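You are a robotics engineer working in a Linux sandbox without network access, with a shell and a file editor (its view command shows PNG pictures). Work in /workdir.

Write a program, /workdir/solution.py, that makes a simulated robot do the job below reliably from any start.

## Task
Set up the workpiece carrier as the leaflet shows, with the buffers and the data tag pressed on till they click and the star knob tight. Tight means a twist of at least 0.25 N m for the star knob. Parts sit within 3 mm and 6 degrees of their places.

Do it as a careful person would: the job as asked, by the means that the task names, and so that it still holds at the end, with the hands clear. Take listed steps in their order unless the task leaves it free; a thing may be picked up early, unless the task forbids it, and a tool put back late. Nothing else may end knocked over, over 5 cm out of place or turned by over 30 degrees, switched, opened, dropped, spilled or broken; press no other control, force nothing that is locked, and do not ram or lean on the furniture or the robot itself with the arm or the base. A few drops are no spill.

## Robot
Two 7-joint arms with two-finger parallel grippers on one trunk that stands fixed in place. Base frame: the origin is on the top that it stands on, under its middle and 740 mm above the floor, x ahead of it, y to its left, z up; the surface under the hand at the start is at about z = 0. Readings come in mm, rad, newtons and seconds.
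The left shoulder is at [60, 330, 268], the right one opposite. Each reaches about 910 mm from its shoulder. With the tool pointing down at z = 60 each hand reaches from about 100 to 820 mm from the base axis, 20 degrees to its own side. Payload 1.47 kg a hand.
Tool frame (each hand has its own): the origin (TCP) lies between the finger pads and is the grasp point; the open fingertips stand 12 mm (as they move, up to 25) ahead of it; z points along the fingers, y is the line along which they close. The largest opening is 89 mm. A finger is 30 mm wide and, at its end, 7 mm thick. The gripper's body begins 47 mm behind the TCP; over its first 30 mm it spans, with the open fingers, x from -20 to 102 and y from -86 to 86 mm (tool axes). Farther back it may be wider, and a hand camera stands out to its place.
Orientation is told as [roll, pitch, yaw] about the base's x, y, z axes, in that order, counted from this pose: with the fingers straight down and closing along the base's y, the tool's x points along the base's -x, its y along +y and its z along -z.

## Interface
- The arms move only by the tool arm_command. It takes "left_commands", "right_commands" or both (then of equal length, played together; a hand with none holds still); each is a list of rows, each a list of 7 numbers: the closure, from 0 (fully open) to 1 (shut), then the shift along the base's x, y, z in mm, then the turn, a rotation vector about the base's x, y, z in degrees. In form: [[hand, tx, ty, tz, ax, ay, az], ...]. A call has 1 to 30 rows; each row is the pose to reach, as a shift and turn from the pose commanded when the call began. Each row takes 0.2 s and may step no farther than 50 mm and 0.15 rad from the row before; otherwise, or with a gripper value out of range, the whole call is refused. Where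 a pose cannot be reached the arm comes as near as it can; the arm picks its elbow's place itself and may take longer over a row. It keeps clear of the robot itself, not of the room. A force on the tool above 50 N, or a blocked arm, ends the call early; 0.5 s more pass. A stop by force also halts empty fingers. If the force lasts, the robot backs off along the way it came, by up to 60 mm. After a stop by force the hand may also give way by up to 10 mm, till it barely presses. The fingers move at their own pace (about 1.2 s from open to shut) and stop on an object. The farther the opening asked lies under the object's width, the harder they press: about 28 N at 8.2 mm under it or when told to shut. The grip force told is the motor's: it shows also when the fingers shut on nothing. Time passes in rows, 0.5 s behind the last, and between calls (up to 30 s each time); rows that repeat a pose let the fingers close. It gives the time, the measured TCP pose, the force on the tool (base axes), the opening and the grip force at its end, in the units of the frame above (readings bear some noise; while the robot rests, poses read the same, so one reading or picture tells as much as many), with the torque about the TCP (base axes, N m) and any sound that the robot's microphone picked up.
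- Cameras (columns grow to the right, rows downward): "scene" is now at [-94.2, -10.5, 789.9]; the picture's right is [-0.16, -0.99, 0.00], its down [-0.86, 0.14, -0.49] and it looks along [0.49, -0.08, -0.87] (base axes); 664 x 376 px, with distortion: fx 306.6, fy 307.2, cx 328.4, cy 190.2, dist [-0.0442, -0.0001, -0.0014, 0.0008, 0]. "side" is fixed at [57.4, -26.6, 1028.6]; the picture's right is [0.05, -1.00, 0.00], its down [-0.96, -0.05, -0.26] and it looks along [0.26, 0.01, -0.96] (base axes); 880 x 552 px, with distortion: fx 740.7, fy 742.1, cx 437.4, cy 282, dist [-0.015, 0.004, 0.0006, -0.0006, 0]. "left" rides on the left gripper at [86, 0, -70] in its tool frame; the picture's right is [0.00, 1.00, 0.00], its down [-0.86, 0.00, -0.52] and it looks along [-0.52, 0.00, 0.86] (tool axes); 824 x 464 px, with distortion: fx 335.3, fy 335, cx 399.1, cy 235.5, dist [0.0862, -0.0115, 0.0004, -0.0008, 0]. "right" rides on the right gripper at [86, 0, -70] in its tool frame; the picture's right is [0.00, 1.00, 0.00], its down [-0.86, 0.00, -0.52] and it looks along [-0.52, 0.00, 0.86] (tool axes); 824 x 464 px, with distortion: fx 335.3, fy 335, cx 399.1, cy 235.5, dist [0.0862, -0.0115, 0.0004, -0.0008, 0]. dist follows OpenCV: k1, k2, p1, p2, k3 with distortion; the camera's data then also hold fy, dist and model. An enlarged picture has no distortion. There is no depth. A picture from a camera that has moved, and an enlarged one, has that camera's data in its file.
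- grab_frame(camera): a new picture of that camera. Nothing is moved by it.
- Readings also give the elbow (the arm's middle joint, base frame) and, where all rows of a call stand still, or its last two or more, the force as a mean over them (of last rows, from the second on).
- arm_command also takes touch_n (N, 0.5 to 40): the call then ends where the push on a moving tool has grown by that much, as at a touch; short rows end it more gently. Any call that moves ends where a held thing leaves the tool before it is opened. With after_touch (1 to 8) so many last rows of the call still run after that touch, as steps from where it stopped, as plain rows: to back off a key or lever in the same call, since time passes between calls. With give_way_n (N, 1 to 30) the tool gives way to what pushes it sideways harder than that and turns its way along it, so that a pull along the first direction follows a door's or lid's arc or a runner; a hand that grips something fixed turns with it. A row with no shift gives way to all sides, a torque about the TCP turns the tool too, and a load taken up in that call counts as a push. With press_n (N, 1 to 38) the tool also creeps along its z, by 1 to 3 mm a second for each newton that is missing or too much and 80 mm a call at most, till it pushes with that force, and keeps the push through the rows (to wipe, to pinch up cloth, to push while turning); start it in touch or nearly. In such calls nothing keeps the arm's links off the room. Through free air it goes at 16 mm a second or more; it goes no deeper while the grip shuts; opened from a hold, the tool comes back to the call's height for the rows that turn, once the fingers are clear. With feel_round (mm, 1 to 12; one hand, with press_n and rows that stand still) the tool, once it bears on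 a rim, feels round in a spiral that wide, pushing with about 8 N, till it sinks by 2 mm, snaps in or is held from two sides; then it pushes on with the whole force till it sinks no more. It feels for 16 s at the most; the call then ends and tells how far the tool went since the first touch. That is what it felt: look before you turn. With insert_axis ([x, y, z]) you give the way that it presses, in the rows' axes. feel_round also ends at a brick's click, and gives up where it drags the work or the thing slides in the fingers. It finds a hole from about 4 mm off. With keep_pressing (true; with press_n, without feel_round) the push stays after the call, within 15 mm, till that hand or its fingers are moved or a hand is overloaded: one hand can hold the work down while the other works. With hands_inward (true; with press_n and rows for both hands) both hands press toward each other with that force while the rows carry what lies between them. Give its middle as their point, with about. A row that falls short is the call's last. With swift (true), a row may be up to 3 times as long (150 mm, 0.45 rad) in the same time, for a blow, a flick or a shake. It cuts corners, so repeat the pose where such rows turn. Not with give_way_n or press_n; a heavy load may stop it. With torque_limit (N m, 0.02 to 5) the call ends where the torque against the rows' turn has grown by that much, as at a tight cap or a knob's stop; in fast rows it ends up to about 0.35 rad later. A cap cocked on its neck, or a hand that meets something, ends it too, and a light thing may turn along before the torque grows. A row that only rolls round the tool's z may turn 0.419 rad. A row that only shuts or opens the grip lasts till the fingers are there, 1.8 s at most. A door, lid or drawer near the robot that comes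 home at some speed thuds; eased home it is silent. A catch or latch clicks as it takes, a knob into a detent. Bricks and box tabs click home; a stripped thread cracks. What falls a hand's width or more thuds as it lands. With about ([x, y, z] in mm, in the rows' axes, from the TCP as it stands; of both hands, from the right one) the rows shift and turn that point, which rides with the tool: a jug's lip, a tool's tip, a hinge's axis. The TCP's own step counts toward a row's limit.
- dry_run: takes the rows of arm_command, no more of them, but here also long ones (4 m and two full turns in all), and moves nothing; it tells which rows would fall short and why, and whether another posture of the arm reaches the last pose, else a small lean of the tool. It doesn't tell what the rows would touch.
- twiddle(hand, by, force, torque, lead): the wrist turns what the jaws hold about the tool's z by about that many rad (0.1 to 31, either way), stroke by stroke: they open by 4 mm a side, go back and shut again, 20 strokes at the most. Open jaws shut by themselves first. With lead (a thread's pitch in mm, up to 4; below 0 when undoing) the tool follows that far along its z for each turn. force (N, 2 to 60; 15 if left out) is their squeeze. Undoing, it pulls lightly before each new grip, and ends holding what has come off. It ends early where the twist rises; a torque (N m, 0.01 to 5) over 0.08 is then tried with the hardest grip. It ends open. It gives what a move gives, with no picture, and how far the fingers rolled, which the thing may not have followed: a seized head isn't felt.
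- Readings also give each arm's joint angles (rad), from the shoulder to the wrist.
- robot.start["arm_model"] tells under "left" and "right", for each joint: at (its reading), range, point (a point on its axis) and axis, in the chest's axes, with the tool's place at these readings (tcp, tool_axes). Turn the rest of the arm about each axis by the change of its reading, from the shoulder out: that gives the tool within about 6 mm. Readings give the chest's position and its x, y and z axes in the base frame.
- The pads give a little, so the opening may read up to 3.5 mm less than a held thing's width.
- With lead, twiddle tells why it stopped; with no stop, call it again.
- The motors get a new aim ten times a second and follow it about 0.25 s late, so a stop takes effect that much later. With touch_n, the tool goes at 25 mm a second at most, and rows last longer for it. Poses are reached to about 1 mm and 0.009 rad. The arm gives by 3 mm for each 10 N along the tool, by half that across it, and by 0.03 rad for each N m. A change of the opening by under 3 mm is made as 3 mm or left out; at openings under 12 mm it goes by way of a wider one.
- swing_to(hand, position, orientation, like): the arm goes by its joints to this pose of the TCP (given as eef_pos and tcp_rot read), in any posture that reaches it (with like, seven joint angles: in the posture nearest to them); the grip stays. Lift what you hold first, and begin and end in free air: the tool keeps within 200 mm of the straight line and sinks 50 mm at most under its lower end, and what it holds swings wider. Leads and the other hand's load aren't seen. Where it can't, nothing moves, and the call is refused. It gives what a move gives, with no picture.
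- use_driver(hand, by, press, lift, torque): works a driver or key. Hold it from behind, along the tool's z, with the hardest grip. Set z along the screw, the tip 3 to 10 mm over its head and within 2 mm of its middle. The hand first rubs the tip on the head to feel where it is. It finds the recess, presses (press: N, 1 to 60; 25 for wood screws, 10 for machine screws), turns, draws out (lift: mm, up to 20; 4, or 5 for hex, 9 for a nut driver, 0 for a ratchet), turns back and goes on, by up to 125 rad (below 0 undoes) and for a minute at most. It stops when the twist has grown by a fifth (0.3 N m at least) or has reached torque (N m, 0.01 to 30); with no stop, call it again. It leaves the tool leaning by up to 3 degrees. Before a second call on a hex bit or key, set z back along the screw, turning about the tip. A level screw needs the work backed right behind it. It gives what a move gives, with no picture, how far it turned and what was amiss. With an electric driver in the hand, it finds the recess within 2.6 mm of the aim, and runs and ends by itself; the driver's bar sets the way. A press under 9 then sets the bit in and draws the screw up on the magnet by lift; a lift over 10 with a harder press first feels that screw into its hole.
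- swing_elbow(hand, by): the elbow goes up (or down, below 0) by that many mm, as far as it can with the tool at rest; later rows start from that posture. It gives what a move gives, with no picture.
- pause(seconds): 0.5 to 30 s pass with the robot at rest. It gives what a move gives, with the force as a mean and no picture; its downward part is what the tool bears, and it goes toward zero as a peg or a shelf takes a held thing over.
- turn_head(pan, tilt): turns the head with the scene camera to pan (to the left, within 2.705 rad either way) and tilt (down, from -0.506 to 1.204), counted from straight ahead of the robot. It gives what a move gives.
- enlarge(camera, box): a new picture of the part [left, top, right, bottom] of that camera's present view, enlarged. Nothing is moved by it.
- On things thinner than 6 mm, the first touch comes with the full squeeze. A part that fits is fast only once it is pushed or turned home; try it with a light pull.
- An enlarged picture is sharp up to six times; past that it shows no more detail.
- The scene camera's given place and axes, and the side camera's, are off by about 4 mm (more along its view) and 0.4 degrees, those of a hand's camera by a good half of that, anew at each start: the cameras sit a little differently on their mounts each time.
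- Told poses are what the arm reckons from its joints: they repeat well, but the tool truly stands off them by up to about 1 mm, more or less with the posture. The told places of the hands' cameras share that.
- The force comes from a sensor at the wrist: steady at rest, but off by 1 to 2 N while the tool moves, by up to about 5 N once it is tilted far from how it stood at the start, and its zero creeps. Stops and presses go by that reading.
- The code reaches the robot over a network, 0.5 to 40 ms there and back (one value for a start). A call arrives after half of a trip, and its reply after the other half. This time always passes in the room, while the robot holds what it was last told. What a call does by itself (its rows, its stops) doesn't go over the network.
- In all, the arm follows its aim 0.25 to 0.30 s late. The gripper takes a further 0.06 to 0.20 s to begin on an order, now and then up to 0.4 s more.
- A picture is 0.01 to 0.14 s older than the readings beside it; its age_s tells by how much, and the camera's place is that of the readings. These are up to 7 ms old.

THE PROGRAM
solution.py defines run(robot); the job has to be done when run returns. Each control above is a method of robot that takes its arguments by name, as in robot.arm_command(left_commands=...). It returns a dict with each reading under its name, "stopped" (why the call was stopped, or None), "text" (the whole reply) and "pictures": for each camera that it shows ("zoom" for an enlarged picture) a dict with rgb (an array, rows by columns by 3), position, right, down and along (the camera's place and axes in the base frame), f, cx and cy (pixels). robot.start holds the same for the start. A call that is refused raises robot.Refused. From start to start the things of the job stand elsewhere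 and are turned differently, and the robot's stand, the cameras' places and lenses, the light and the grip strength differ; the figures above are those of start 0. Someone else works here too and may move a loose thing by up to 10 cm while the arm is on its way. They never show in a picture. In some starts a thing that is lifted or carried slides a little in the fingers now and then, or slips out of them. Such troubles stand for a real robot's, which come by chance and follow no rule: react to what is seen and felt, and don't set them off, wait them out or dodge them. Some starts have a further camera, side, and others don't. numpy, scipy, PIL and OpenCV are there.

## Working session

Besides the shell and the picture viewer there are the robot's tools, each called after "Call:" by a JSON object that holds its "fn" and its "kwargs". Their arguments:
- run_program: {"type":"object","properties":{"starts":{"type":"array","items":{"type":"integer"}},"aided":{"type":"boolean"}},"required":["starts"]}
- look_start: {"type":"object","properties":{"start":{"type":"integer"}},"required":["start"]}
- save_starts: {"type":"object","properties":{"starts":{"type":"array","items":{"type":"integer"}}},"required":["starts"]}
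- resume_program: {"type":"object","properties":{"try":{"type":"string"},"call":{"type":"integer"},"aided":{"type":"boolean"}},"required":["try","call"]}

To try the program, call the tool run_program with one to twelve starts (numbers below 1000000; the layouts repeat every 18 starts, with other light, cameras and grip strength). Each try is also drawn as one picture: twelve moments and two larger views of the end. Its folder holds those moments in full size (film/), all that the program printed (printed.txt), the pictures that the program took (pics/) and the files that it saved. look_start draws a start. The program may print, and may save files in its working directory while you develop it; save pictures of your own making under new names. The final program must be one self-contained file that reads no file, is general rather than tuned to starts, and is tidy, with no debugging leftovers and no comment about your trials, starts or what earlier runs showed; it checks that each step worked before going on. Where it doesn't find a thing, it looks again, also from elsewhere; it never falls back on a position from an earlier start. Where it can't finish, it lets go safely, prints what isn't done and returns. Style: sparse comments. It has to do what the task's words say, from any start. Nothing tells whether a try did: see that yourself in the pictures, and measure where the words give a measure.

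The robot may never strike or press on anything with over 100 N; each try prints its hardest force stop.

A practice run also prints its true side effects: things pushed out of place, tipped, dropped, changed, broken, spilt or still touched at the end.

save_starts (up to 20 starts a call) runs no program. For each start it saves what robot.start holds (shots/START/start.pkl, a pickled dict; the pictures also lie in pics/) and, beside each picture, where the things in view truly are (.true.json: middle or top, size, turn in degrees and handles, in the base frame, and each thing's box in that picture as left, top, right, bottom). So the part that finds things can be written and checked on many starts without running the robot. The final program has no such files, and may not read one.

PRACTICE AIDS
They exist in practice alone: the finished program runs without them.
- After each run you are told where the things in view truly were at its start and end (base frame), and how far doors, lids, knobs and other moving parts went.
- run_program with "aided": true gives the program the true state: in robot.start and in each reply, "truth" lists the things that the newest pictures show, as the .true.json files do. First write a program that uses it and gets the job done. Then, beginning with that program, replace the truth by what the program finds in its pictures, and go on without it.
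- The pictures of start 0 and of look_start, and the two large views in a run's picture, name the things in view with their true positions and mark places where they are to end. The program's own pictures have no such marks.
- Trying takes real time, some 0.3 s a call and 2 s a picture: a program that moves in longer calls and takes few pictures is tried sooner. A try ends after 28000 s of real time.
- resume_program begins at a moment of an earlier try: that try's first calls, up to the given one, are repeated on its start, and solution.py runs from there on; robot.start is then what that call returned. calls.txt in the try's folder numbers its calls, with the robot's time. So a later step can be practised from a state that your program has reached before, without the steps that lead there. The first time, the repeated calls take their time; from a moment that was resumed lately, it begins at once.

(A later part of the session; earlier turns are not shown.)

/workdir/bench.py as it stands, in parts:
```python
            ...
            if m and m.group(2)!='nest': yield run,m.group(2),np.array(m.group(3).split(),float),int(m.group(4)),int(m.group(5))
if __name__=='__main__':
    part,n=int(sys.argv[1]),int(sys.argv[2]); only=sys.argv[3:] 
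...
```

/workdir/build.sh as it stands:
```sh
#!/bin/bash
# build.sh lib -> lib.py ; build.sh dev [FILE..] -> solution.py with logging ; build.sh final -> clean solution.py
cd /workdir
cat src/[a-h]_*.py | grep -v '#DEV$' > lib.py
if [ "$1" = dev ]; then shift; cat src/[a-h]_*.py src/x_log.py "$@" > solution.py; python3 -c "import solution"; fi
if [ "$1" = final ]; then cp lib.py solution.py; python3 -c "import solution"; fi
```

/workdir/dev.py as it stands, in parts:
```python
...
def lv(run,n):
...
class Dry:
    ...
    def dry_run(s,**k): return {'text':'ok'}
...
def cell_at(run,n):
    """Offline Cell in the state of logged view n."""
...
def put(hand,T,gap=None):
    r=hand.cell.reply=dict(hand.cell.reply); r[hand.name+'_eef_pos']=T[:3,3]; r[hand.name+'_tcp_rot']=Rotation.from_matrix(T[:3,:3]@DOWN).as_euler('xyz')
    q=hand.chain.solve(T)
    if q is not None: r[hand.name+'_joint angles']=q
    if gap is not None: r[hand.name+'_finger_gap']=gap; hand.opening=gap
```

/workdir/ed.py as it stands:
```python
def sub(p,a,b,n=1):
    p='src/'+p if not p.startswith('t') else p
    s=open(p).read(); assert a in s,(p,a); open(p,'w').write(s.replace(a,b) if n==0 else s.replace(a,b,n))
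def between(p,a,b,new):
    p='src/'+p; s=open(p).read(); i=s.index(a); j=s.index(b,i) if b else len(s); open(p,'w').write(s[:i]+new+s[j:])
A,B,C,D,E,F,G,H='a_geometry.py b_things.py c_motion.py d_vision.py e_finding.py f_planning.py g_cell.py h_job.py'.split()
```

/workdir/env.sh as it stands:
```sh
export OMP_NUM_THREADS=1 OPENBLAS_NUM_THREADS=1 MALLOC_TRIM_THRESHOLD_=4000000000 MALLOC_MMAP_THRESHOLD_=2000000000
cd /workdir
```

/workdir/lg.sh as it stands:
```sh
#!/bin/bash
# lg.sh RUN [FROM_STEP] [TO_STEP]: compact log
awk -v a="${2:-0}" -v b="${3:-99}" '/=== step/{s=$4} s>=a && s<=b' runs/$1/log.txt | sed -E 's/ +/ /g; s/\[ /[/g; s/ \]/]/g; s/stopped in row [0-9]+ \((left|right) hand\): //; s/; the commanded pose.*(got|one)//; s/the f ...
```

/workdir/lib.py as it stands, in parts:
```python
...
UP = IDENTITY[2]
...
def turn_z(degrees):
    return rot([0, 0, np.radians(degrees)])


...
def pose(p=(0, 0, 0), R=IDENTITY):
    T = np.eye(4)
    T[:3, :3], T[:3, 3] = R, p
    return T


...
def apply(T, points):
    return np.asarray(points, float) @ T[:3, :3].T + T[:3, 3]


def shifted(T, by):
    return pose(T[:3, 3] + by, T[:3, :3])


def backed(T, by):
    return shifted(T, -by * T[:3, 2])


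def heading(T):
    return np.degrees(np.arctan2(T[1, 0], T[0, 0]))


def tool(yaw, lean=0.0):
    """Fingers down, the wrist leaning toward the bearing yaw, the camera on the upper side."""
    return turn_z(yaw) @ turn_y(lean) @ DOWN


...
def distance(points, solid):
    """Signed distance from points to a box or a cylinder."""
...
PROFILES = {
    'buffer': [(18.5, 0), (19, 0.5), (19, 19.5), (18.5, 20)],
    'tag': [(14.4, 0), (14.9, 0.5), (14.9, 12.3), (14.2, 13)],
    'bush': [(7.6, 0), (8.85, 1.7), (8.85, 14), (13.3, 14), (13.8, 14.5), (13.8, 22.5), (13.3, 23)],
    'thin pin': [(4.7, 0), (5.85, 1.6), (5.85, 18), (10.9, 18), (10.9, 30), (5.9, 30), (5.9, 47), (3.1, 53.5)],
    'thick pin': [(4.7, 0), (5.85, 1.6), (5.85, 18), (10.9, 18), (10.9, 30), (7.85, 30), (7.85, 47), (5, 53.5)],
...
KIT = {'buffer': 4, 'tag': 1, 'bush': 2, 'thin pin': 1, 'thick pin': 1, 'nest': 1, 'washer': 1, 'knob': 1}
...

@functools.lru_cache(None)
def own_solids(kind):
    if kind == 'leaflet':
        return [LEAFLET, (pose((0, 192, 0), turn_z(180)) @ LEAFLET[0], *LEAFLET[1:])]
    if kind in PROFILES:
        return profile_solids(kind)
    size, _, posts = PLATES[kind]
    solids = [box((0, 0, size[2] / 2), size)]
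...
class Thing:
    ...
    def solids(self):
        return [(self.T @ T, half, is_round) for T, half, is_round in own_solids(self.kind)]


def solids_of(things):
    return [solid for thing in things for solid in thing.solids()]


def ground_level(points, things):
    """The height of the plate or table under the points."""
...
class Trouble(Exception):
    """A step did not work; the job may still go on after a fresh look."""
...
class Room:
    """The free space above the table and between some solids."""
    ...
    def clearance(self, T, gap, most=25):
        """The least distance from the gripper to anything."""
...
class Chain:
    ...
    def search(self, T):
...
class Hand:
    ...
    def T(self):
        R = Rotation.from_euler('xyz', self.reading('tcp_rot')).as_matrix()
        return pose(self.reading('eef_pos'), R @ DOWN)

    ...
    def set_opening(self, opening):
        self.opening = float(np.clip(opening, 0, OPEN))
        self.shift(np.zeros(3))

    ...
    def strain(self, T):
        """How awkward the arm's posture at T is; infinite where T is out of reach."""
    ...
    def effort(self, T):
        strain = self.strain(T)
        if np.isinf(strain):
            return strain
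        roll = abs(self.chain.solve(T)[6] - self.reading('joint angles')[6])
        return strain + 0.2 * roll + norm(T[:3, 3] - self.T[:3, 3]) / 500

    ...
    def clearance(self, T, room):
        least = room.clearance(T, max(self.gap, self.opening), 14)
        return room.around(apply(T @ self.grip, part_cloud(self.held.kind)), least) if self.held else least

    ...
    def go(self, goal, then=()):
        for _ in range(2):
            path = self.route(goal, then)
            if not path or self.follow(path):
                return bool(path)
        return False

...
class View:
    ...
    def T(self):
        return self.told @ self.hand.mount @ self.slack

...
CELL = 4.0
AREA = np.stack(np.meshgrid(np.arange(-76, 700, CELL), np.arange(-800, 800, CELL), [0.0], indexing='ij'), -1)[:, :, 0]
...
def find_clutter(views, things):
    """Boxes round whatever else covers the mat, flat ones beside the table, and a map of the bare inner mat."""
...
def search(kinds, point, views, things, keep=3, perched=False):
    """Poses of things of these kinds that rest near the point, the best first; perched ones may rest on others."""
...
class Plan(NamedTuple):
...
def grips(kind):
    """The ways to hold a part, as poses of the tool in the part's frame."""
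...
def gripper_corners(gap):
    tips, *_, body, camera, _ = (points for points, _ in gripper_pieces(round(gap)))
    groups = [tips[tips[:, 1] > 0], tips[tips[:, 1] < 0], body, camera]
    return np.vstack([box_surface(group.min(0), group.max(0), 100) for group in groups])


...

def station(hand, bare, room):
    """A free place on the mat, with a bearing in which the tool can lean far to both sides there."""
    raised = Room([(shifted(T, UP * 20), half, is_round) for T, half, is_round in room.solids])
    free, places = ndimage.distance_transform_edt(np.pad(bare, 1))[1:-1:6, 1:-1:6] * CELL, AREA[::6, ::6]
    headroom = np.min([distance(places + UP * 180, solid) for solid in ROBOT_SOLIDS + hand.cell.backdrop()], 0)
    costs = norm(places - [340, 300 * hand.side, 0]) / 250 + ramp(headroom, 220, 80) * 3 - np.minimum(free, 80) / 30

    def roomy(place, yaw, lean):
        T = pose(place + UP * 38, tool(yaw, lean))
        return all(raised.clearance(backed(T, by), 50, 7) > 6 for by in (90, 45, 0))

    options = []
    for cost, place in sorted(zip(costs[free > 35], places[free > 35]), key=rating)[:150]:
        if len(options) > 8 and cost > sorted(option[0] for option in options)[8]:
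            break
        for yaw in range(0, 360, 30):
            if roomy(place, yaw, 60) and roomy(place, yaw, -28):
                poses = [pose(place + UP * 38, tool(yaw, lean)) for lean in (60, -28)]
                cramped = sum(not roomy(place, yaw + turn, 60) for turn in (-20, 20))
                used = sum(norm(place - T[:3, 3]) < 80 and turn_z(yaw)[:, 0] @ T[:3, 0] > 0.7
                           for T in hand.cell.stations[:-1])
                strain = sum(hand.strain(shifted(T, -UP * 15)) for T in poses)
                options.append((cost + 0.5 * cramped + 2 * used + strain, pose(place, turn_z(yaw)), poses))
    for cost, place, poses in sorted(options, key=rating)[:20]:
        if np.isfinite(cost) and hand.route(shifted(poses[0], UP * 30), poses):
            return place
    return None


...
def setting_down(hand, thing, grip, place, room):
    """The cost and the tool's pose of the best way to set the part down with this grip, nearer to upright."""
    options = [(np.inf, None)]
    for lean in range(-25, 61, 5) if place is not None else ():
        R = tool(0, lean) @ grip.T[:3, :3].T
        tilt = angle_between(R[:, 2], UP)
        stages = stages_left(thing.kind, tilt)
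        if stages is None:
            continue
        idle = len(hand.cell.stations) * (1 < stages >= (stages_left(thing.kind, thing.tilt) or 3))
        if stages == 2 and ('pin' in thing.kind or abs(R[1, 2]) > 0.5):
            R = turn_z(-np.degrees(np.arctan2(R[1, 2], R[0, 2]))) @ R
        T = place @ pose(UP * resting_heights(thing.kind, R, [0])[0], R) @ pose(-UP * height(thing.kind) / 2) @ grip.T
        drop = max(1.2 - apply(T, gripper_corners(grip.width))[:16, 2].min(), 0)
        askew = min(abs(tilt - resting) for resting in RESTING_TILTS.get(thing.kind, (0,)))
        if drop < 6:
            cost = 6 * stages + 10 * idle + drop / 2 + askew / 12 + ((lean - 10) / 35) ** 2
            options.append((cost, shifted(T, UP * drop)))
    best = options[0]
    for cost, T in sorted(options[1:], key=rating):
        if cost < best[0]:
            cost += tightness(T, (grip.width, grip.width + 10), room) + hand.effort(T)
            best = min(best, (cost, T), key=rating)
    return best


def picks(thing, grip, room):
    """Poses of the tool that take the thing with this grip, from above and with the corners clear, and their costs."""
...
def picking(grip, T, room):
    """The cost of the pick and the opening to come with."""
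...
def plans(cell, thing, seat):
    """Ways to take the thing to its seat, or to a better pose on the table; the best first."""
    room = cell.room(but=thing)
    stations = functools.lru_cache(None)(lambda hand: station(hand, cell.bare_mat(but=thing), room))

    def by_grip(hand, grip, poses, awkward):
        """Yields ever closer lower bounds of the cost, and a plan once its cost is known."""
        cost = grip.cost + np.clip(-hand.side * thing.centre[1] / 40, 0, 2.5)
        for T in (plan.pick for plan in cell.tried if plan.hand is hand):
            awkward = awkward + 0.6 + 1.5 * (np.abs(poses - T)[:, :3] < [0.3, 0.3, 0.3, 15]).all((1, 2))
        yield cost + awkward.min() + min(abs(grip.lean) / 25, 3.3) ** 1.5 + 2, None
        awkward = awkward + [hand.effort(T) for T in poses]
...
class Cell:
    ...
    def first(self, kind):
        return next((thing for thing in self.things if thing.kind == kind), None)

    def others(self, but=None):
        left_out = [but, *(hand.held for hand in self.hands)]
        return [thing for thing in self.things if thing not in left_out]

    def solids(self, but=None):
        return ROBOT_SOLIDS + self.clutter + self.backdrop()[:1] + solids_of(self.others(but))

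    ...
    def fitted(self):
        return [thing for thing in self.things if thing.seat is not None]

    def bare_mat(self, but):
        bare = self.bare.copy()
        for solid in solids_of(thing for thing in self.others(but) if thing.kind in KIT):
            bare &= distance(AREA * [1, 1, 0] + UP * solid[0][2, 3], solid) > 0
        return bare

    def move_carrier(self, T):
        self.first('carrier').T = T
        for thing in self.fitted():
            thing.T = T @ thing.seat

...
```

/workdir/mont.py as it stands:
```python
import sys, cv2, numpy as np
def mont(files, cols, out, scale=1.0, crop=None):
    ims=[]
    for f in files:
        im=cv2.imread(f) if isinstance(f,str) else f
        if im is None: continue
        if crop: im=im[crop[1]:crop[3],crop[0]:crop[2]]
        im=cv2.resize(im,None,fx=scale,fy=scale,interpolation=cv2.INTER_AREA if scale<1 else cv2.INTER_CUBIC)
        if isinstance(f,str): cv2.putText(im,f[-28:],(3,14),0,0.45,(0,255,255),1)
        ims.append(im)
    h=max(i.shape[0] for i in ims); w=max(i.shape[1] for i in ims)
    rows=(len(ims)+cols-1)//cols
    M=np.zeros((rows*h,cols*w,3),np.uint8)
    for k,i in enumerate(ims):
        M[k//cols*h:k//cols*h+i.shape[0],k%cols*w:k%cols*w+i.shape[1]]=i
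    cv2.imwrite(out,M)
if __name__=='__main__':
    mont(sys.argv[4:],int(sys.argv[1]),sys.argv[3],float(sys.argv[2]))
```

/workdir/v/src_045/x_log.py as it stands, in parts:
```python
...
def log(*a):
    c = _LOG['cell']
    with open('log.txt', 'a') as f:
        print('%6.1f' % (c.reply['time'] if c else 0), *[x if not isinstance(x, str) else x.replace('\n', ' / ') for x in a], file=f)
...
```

View /workdir/v/m.png

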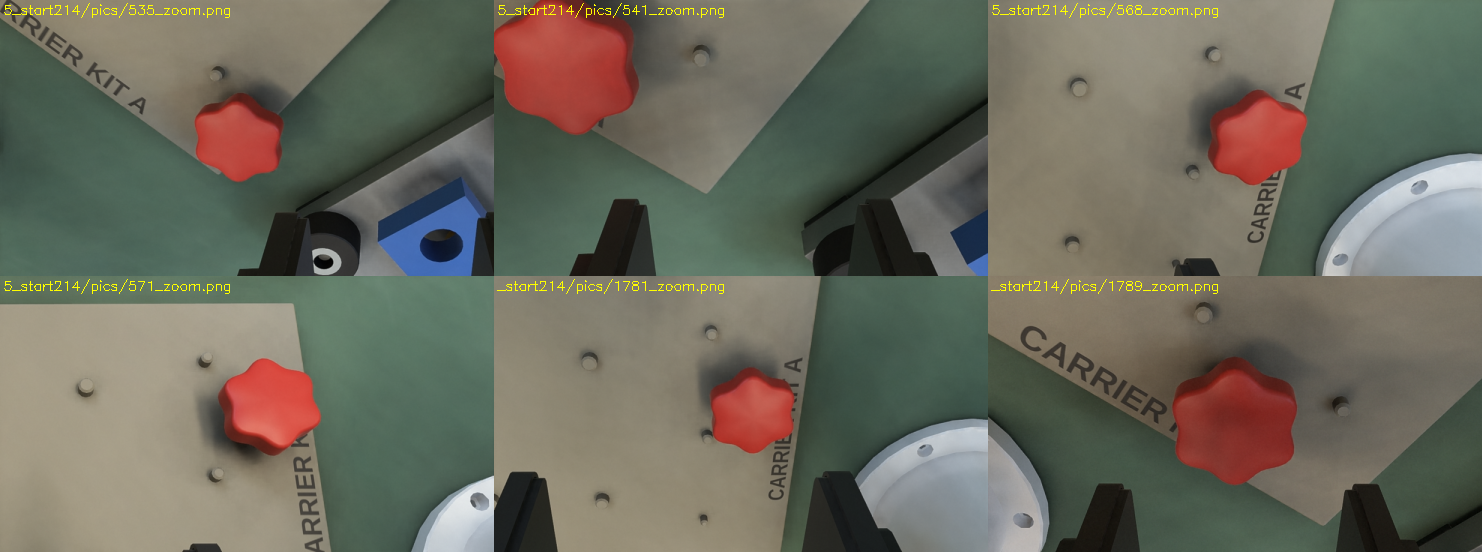

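```bash
cd /workdir; . ./env.sh; cat > solution.py <<'E'
def run(robot):
    r = robot.pause(seconds=0.5)
    for k in ('left_eef_pos','left_tcp_rot','left_joint angles','left_elbow','right_eef_pos'): print(k, r[k])
    for name, d in (('down',(0,0,-55)),('up',(0,0,100)),('up30',(0,0,30)),('out',(80,-40,0)),('outup',(60,-30,80)),('still',(0,0,0))):
        rows=[[0.45]+[v*k/3 for v in d]+[0,0,0] for k in (1,2,3)]
        print(name, robot.dry_run(left_commands=rows)['text'][:420].replace('\n',' / '))
E
```

```text
(no output)
```

Call:
{"fn": "resume_program", "kwargs": {"try": "045_start214", "call": 529}}

```text
start 214: the program ran to its end; ended at 859 s after 7 calls; force stops 0; side effects: none; picture: runs/046_start214/film.png
truly, at the start (base frame, mm): carrier plate middle [222.0, 14.0, 39.0], turned -101.0 degrees; brass bush middle [434.0, -149.0, 12.0], turned -75.0 degrees; thin locating pin middle [283.0, -399.0, 11.0], turned -6.0 degrees; brass bush middle [394.0, -294.0, 12.0], turned -158.0 degrees; thick locating pin middle [149.0, -205.0, 27.0], turned -159.0 degrees; nest plate middle [335.0, -235.0, 38.0], turned -90.0 degrees; thick washer middle [210.0, 270.0, 16.0], turned -90.0 degrees; corner buffer middle [339.0, 165.0, 18.0], turned -76.0 degrees; corner buffer middle [335.0, 225.0, 22.0], turned 90.0 degrees; corner buffer middle [278.0, 165.0, 18.0], turned 72.0 degrees; corner buffer middle [270.0, 225.0, 22.0], turned 90.0 degrees; star knob middle [200.0, 184.0, 26.0], turned -174.0 degrees; data tag middle [239.0, 335.0, 19.0], turned -97.0 degrees; leaflet middle [518.0, 126.0, 133.0], turned -89.0 degrees; pin board middle [270.0, -235.0, 15.0], turned -90.0 degrees; buffer board middle [270.0, 270.0, 9.0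], turned -90.0 degrees
truly, at the end (base frame, mm): carrier plate middle [222.0, 14.0, 39.0], turned -101.0 degrees; brass bush middle [216.0, -21.0, 18.0], turned -86.0 degrees; thin locating pin middle [229.0, 50.0, 37.0], turned 23.0 degrees; brass bush middle [230.0, 50.0, 18.0], turned -56.0 degrees; thick locating pin middle [216.0, -21.0, 37.0], turned 100.0 degrees; nest plate middle [222.0, 15.0, 49.0], turned -101.0 degrees; thick washer middle [223.0, 14.0, 61.0], turned 151.0 degrees; corner buffer middle [175.0, 109.0, 30.0], turned 162.0 degrees; corner buffer middle [301.0, 84.0, 30.0], turned 61.0 degrees; corner buffer middle [143.0, -56.0, 30.0], turned 22.0 degrees; corner buffer middle [269.0, -81.0, 30.0], turned 59.0 degrees; star knob middle [190.0, 244.0, 26.0], turned -175.0 degrees; data tag middle [166.0, 25.0, 27.0], turned -68.0 degrees; orange wiper middle [252.0, 557.0, 19.0], its own corners [[153.0, 536.0, 26.0], [165.0, 613.0, 1.0], [351.0, 656.0, 1.0], [223.0, 512.0, 10.0]], 28% lying open; blue t-shirt middle [472.0, 576.0, 46.0], its own corners (two of the hem, then the upper outer ends) [[373.0, 619.0, 2.0], [405.0, 600.0, 1.0], [375.0, 536.0, 31.0], [375.0, 551.0, 4.0]], the middle of its top edge [530.0, 554.0, 79.0], 13% lying open; buffer board middle [270.0, 270.0, 9.0], turned -90.0 degrees
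left_eef_pos [299.8, 470.0, 339.6]
left_tcp_rot [0.004, 0.0, -2.62]
left_joint angles [-0.819, -0.702, 0.19, 2.309, 0.126, 1.525, -0.157]
left_elbow [-35.1, 214.0, 524.8]
right_eef_pos [300.2, -470.2, 340.1]
down every row is in reach
up every row is in reach
up30 every row is in reach
out every row is in reach
outup every row is in reach
still every row is in reach
```

```bash
cd /workdir; . ./env.sh; ./build.sh final; W=160 ./lg.sh 035_start178 11 11 | head -5; cat > t47.py <<'E'
from dev import *
import re
run='035_start178'
n=int(re.search(r'inspect knob .*?\] \[(\d+), (\d+)',open('runs/%s/log.txt'%run).read()).group(2))
c=cell_at(run,n); v=[lv(run,k) for k in range(1,5)]
z=lv(run,10)
for w in v: d=z.s['hands'][w.hand.name=='right']; w.hand.mat=d['mat']; w.hand.mount=d['mount']
c.clutter,c.bare=find_clutter(v,[t for t in z.things if t.kind not in PROFILES])
k=c.first('knob'); print(k.centre,heading(k.T)); k.T=pose([190,244,12],turn_z(heading(k.T)))
home=c.first('carrier').T@pose((0,0,65)); L=c.hands[0]
t0=time.time(); P=list(plans(c,k,home)); print(time.time()-t0,[(p.hand.name[0],round(p.cost,1),p.grip.lean,p.grip.width,p.station is None) for p in P][:40])
room=c.room(but=k)
print('station',station(L,c.bare_mat(but=k),room))
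seen=set()
for g in grips('knob'):
    if (g.lean,g.width) in seen: continue
    poses,costs=picks(k,g,room)
    if len(poses):
        seen.add((g.lean,g.width))
        print(g.lean,g.width,[(round(np.degrees(np.arctan2(-T[1,0],-T[0,0]))),round(L.effort(T),1),round(picking(g,T,room)[0],1)) for T in poses][:8])
E
timeout 500 python3 t47.py 2>&1 | cut -c1-900 | sed 's/np.float64//g'
```

```text
 736.1 === step 11 knob
 742.6 inspect knob [200.46 184.14 26.03] [82, 83] [('knob', 2, 75), ('knob', 2, 75), ('knob', 2, 75), ('knob', 26, 35)] [200.64 183.86 26.6]
 742.6 plan left 3.88 b 0 w 38.5 10 final [0. 0. -1.] [222. 15. 104.] [0. 0. -1.]
 749.9 pregrasp 84 0.91 142 [0.2 -0.15 0.43]
 754.2 down [0.28 0.2 1.09] False [200.78 183.8 26.56] 0
[200.46 184.14  26.03] 35.525206772488794
14.085318565368652 [('r', (8.8), 0, 38.5, True), ('r', (8.8), 0, 38.5, True), ('r', (8.9), 0, 38.5, True), ('r', (9.0), 0, 38.5, True), ('r', (9.1), 0, 38.5, True), ('r', (9.1), 0, 38.5, True), ('r', (9.1), 0, 38.5, True), ('r', (9.2), 0, 38.5, True), ('r', (9.2), 0, 38.5, True), ('r', (9.2), 0, 38.5, True), ('r', (9.3), 0, 38.5, True), ('r', (9.3), 0, 38.5, True), ('r', (9.4), 0, 38.5, True), ('r', (9.5), 0, 38.5, True), ('r', (9.5), 0, 38.5, True), ('r', (9.7), 0, 38.5, True), ('r', (9.7), 0, 38.5, True), ('r', (9.9), 0, 38.5, True), ('r', (10.2), 0, 38.5, True), ('r', (10.4), 0, 38.5, True), ('r', (10.6), 0, 38.5, True), ('r', (13.0), 30, 38.5, False), ('r', 
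station None
-30 38.5 [(36, inf, inf), (96, (1.8), inf), (156, (1.0), (0.0)), (-144, (2.0), (0.0))]
-20 38.5 [(36, inf, inf), (96, (2.6), (0.0)), (156, (2.0), (0.0)), (-144, (2.9), (0.0))]
-10 38.5 [(36, inf, inf), (96, (3.6), (0.0)), (156, (3.2), (0.0)), (-144, inf, (0.0))]
0 38.5 [(36, inf, (0.0)), (96, inf, inf), (156, inf, (0.0)), (-144, inf, (0.0)), (-84, inf, inf)]
10 38.5 [(36, inf, (0.0)), (156, inf, inf), (-144, inf, inf), (-84, (3.5), (0.0))]
20 38.5 [(36, (3.5), (0.0)), (-144, inf, inf), (-84, (3.2), (0.0)), (-24, (9.7), inf)]
30 38.5 [(36, (3.4), (0.0)), (-144, inf, inf), (-84, (3.1), (0.0)), (-24, (9.3), (0.0))]
40 38.5 [(36, (3.4), (0.0)), (-144, (3.5), inf), (-84, (3.4), (0.0)), (-24, (9.3), (0.0))]
50 38.5 [(36, (4.7), (0.0)), (-144, (4.2), inf), (-84, (5.3), (0.0)), (-24, (9.6), inf)]
60 38.5 [(36, (6.5), (0.0)), (-144, (7.6), inf), (-84, (6.5), (0.0))]
```

```bash
cd /workdir; . ./env.sh; cat > t48.py <<'E'
from dev import *
import re
def cell(run,word):
    n=int(re.search(r'inspect %s .*?\] \[(\d+), (\d+)'%word,open('runs/%s/log.txt'%run).read()).group(2))
    c=cell_at(run,n); v=[lv(run,k) for k in range(1,5)]; z=lv(run,10)
    for w in v: d=z.s['hands'][w.hand.name=='right']; w.hand.mat=d['mat']; w.hand.mount=d['mount']
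    c.clutter,c.bare=find_clutter(v,[t for t in z.things if t.kind not in PROFILES])
    for h in c.hands: put(h,pose([300,470*h.side,340],tool(180+30*h.side)))
    return c
RUNS={}
for d in sorted(glob.glob('runs/03[35]_*')): RUNS[int(d.split('start')[1])%18]=d[5:]
if __name__=='__main__':
  for lay in sorted(RUNS)[int(sys.argv[1])::2]:
    c=cell(RUNS[lay],'washer'); out=[]
    for h in c.hands:
        t0=time.time(); s=station(h,c.bare_mat(but=None),c.room()); out.append((None if s is None else (s[:2,3].round().tolist(),round(heading(s))),round(time.time()-t0,1)))
    print(lay,RUNS[lay],out,flush=True)
E
(timeout 550 python3 t48.py 0 > v/a.txt 2>&1 &  timeout 550 python3 t48.py 1 > v/b.txt 2>&1; wait); sort -n v/a.txt v/b.txt
```

```text
0 033_start144 [(([188.0, 64.0], 60), 6.5), (([500.0, -536.0], -120), 3.6)]
1 035_start145 [(([116.0, 136.0], 0), 3.5), (([452.0, -536.0], -120), 1.6)]
2 035_start146 [(([116.0, 112.0], 150), 8.5), (([452.0, -536.0], -120), 2.2)]
3 035_start165 [(None, 8.1), (([404.0, -536.0], -120), 4.1)]
4 033_start148 [(None, 7.5), (([452.0, -536.0], -120), 3.5)]
5 035_start167 [(None, 10.4), (([404.0, -392.0], -90), 4.5)]
6 033_start150 [(([116.0, 112.0], 150), 7.3), (([452.0, -536.0], -120), 3.0)]
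7 035_start151 [(None, 8.5), (([452.0, -536.0], -120), 3.5)]
8 035_start170 [(([164.0, -128.0], 0), 10.1), (([500.0, -536.0], -120), 3.8)]
9 033_start153 [(None, 8.6), (([476.0, -536.0], -120), 1.8)]
10 035_start154 [(None, 9.3), (([428.0, -416.0], -90), 4.1)]
11 035_start173 [(([116.0, 160.0], 0), 7.1), (([452.0, -536.0], -120), 2.7)]
12 033_start156 [(None, 7.1), (([404.0, -536.0], -120), 3.4)]
13 033_start157 [(([404.0, -32.0], -90), 7.2), (([452.0, -536.0], -120), 2.1)]
14 035_start176 [(None, 6.6), (([404.0, -392.0], -90), 3.6)]
15 035_start159 [(([452.0, 64.0], 90), 9.2), (([500.0, -536.0], -120), 4.4)]
16 035_start178 [(None, 7.4), (([404.0, -536.0], -120), 3.0)]
17 035_start161 [(([164.0, 448.0], 150), 10.2), (([452.0, -536.0], -120), 3.6)]
```

```bash
cd /workdir; . ./env.sh; python3 - <<'E'
from ed import *
between(G,"    def bare_mat(self, but):","    def move_carrier",'''    def free_ground(self, but):
        """Where a part may be set down: on the bare mat, or between the pegs of the buffer board."""
        slab, *pegs = self.first('board A').solids()
        free = np.where(*np.broadcast_arrays(distance(AREA + UP * 6, slab) < 2, distance(AREA + UP * 6, slab) < -4, self.bare))
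        for solid in pegs + solids_of(thing for thing in self.others(but) if thing.kind in KIT):
            free &= distance(AREA + UP * solid[0][2, 3], solid) > 0
        return free

''')
sub(G,"""        free = np.where(*np.broadcast_arrays(distance(AREA + UP * 6, slab) < 2, distance(AREA + UP * 6, slab) < -4, self.bare))
""","""        outside = distance(AREA + UP * slab[1][2], slab)
        free = self.bare & (outside > 2) | (outside < -4)
""")
sub(F,"cell.bare_mat(but=thing)","cell.free_ground(but=thing)")
sub(F,'''def station(hand, bare, room):
    """A free place on the mat, with a bearing in which the tool can lean far to both sides there."""
    raised = Room([(shifted(T, UP * 20), half, is_round) for T, half, is_round in room.solids])
    free, places = ndimage.distance_transform_edt(np.pad(bare, 1))[1:-1:6, 1:-1:6] * CELL, AREA[::6, ::6]
''','''def station(hand, ground, room):
    """A free place, with a bearing in which the tool can lean far to both sides there."""
    free, places = ndimage.distance_transform_edt(np.pad(ground, 1))[1:-1:6, 1:-1:6] * CELL, AREA[::6, ::6]
    places = places + UP * ground_level(places, [hand.cell.first('board A')])[..., None]
    raised = {level: Room([(shifted(T, UP * 20 * (top > level + 7)), half, is_round)
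                           for (T, half, is_round), top in zip(room.solids, room.high[:, 2])])
              for level in np.unique(places[..., 2])}
''')
sub(F,"        return all(raised.clearance(backed(T, by), 50, 7) > 6 for by in (90, 45, 0))","        return all(raised[place[2]].clearance(backed(T, by), 50, 7) > 6 for by in (90, 45, 0))")
sub(F,"        drop = max(1.2 - apply(T, gripper_corners(grip.width))[:16, 2].min(), 0)","        drop = max(place[2, 3] + 1.2 - apply(T, gripper_corners(grip.width))[:16, 2].min(), 0)")
E
./build.sh lib; sed -i 's/bare_mat/free_ground/' t47.py t48.py; (timeout 550 python3 t48.py 0 > v/a.txt 2>&1 &  timeout 550 python3 t48.py 1 > v/b.txt 2>&1; wait); sort -n v/a.txt v/b.txt; cat v/x_stress.py
```

```text
0 033_start144 [(([188.0, 64.0], 60), 5.6), (([500.0, -536.0], -120), 2.9)]
1 035_start145 [(([356.0, 184.0], -120), 3.3), (([452.0, -536.0], -120), 1.2)]
2 035_start146 [(([356.0, 256.0], -90), 7.9), (([452.0, -536.0], -120), 2.6)]
3 035_start165 [(([332.0, 256.0], 60), 6.6), (([404.0, -536.0], -120), 3.2)]
4 033_start148 [(([356.0, 280.0], -90), 8.1), (([452.0, -536.0], -120), 3.4)]
5 035_start167 [(([332.0, 328.0], -90), 9.2), (([404.0, -392.0], -90), 4.6)]
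6 033_start150 [(([332.0, 208.0], 60), 6.6), (([452.0, -536.0], -120), 2.8)]
7 035_start151 [(([356.0, 232.0], -90), 7.5), (([452.0, -536.0], -120), 2.9)]
8 035_start170 [(([380.0, 280.0], -90), 11.1), (([500.0, -536.0], -120), 4.7)]
9 033_start153 [(([356.0, 256.0], -90), 9.1), (([476.0, -536.0], -120), 2.6)]
10 035_start154 [(([332.0, 280.0], -90), 10.5), (([428.0, -416.0], -90), 4.3)]
11 035_start173 [(([356.0, 208.0], 60), 8.0), (([452.0, -536.0], -120), 3.1)]
12 033_start156 [(([308.0, 256.0], 60), 7.7), (([404.0, -536.0], -120), 3.7)]
13 033_start157 [(([356.0, 208.0], 60), 7.5), (([452.0, -536.0], -120), 2.4)]
14 035_start176 [(None, 7.4), (([404.0, -392.0], -90), 4.9)]
15 035_start159 [(([380.0, 280.0], -90), 9.8), (([500.0, -536.0], -120), 4.9)]
16 035_start178 [(([308.0, 256.0], 90), 10.4), (([404.0, -536.0], -120), 3.4)]
17 035_start161 [(([356.0, 256.0], 90), 12.0), (([452.0, -536.0], -120), 5.5)]

_carry, _dropped, _rng = carry, {}, []
def carry(hand, goal, then):
    if not _rng:
        _rng.append(np.random.default_rng(int(abs(np.sum(hand.cell.robot.start['left_eef_pos'])) * 10) + 1))
    rng, key = _rng[0], len(hand.cell.fitted())
    chance = {'nest': 0.9, 'buffer': 0.22, 'washer': 0.6, 'knob': 0.4, 'tag': 0.45}.get(hand.held.kind, 0.3)
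    if not _dropped.get(key) and rng.random() < chance:
        path = hand.route(goal, then)
        if path and len(path) > 5:
            _dropped[key] = 1
            k = int(rng.uniform(0.15, 1.0) * (len(path) - 4))
            if k > 2:
                hand.follow(path[:k - 2])
            rows = hand.rows(path[max(k - 2, 0):k + 3])
            for row in rows[2:]:
                row[0] = 1 - min(hand.gap + 6, 80) / OPEN
            log('DROP', hand.held.kind, path[k][:3, 3], goal[:3, 3])
            hand.command(rows)
            hand.set_opening(hand.opening)
            raise Trouble('test drop')
    return _carry(hand, goal, then)
```

```bash
cd /workdir; . ./env.sh; python3 - <<'E'
from ed import *
sub(F,'''def station(hand, ground, room):
    """A free place, with a bearing in which the tool can lean far to both sides there."""''','''def station(hand, ground, room, leans):
    """A free place, with a bearing in which the tool can lean that far to both sides there."""''')
sub(F,'''            if roomy(place, yaw, 60) and roomy(place, yaw, -28):
                poses = [pose(place + UP * 38, tool(yaw, lean)) for lean in (60, -28)]
                cramped = sum(not roomy(place, yaw + turn, 60) for turn in (-20, 20))
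''','''            if all(roomy(place, yaw, lean) for lean in leans):
                poses = [pose(place + UP * 38, tool(yaw, lean)) for lean in leans]
                cramped = sum(not roomy(place, yaw + turn, leans[0]) for turn in (-20, 20))
''')
sub(F,'''    stations = functools.lru_cache(None)(lambda hand: station(hand, cell.free_ground(but=thing), room))

''','''
    @functools.lru_cache(None)
    def stations(hand):
        places = (station(hand, cell.free_ground(but=thing), room, leans) for leans in ((60, -28), (45, -15)))
        return next((place for place in places if place is not None), None)

''')
E
./build.sh lib; cat > t49.py <<'E'
from t48 import *
for word in ('washer','buffer'):
  for lay in (14,0,16,5):
    c=cell(RUNS[lay],word); h=c.hands[0]
    out=[]
    for leans in ((60,-28),(45,-15)):
        s=station(h,c.free_ground(but=None),c.room(),leans); out.append(None if s is None else (s[:3,3].round().tolist(),round(heading(s))))
    print(word,lay,out,flush=True)
E
timeout 550 python3 t49.py; cat > v/x_tip.py <<'E'

_carry, _dropped, _rng = carry, {}, []
def carry(hand, goal, then):
    if not _rng:
        _rng.append(np.random.default_rng(int(abs(np.sum(hand.cell.robot.start['left_eef_pos'])) * 10) + 2))
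    rng, key = _rng[0], len(hand.cell.fitted())
    chance = {'buffer': 0.3, 'washer': 0.3, 'knob': 0.9, 'tag': 0.6}.get(hand.held.kind, 0)
    if key not in _dropped:
        _dropped[key] = 1
        if hand.name == 'left' and rng.random() < chance:
            board = hand.cell.first('board A').T
            for _ in range(30):
                T = pose(apply(board, [rng.uniform(-90, 30), rng.uniform(-80, 80), 85]), tool(rng.uniform(0, 360), 62))
                if hand.strain(T) < 3 and hand.clearance(T, hand.cell.room()) > 12 and hand.go(T):
                    log('DROP', hand.held.kind, T[:3, 3])
                    hand.set_opening(hand.gap + 8)
                    hand.set_opening(hand.gap + 20)
                    hand.opening = hand.gap
                    raise Trouble('test drop')
    return _carry(hand, goal, then)
E
./build.sh dev v/x_tip.py
```

```text
washer 14 [None, None]
washer 0 [([188.0, 64.0, 0.0], 60), ([404.0, 232.0, 12.0], 90)]
washer 16 [([308.0, 256.0, 12.0], 90), ([308.0, 256.0, 12.0], -120)]
washer 5 [([332.0, 328.0, 12.0], -90), ([452.0, -224.0, 0.0], -150)]
buffer 14 [None, None]
buffer 0 [([140.0, -128.0, 0.0], 0), ([404.0, 232.0, 12.0], 120)]
buffer 16 [None, ([308.0, 280.0, 12.0], 90)]
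buffer 5 [None, ([452.0, -200.0, 0.0], -180)]
```

```bash
cd /workdir && ls && cat v/x_tip.py && wc -l solution.py && ls runs 2>/dev/null | tail -5
```

```text
bench.py
build.sh
calall.py
cmp.py
colstat.py
dev.py
e.py
ed.py
env.sh
fitdims.py
fitknob.py
fitparts.py
lg.sh
lib.py
mont.py
pics
resume.py
runs
scan.py
shots
show.py
solution.py
src
start0
t1.py
t10.py
t11.py
t12.py
t13.py
t14.py
t15.py
t16.py
t17.py
t18.py
t19.py
t2.py
t20.py
t21.py
t22.py
t23.py
t24.py
t25.py
t26.py
t27.py
t28.py
t29.py
t3.py
t30.py
t31.py
t32.py
t33.py
t34.py
t35.py
t36.py
t37.py
t38.py
t39.py
t4.py
t40.py
t43.py
t44.py
t45.py
t46.py
t47.py
t48.py
t49.py
t5.py
t6.py
t7.py
t8.py
t9.py
tr.sh
v

_carry, _dropped, _rng = carry, {}, []
def carry(hand, goal, then):
    if not _rng:
        _rng.append(np.random.default_rng(int(abs(np.sum(hand.cell.robot.start['left_eef_pos'])) * 10) + 2))
    rng, key = _rng[0], len(hand.cell.fitted())
    chance = {'buffer': 0.3, 'washer': 0.3, 'knob': 0.9, 'tag': 0.6}.get(hand.held.kind, 0)
    if key not in _dropped:
        _dropped[key] = 1
        if hand.name == 'left' and rng.random() < chance:
            board = hand.cell.first('board A').T
            for _ in range(30):
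                T = pose(apply(board, [rng.uniform(-90, 30), rng.uniform(-80, 80), 85]), tool(rng.uniform(0, 360), 62))
                if hand.strain(T) < 3 and hand.clearance(T, hand.cell.room()) > 12 and hand.go(T):
                    log('DROP', hand.held.kind, T[:3, 3])
                    hand.set_opening(hand.gap + 8)
                    hand.set_opening(hand.gap + 20)
                    hand.opening = hand.gap
                    raise Trouble('test drop')
    return _carry(hand, goal, then)
2228 solution.py
045_start212
045_start213
045_start214
045_start215
046_start214
```

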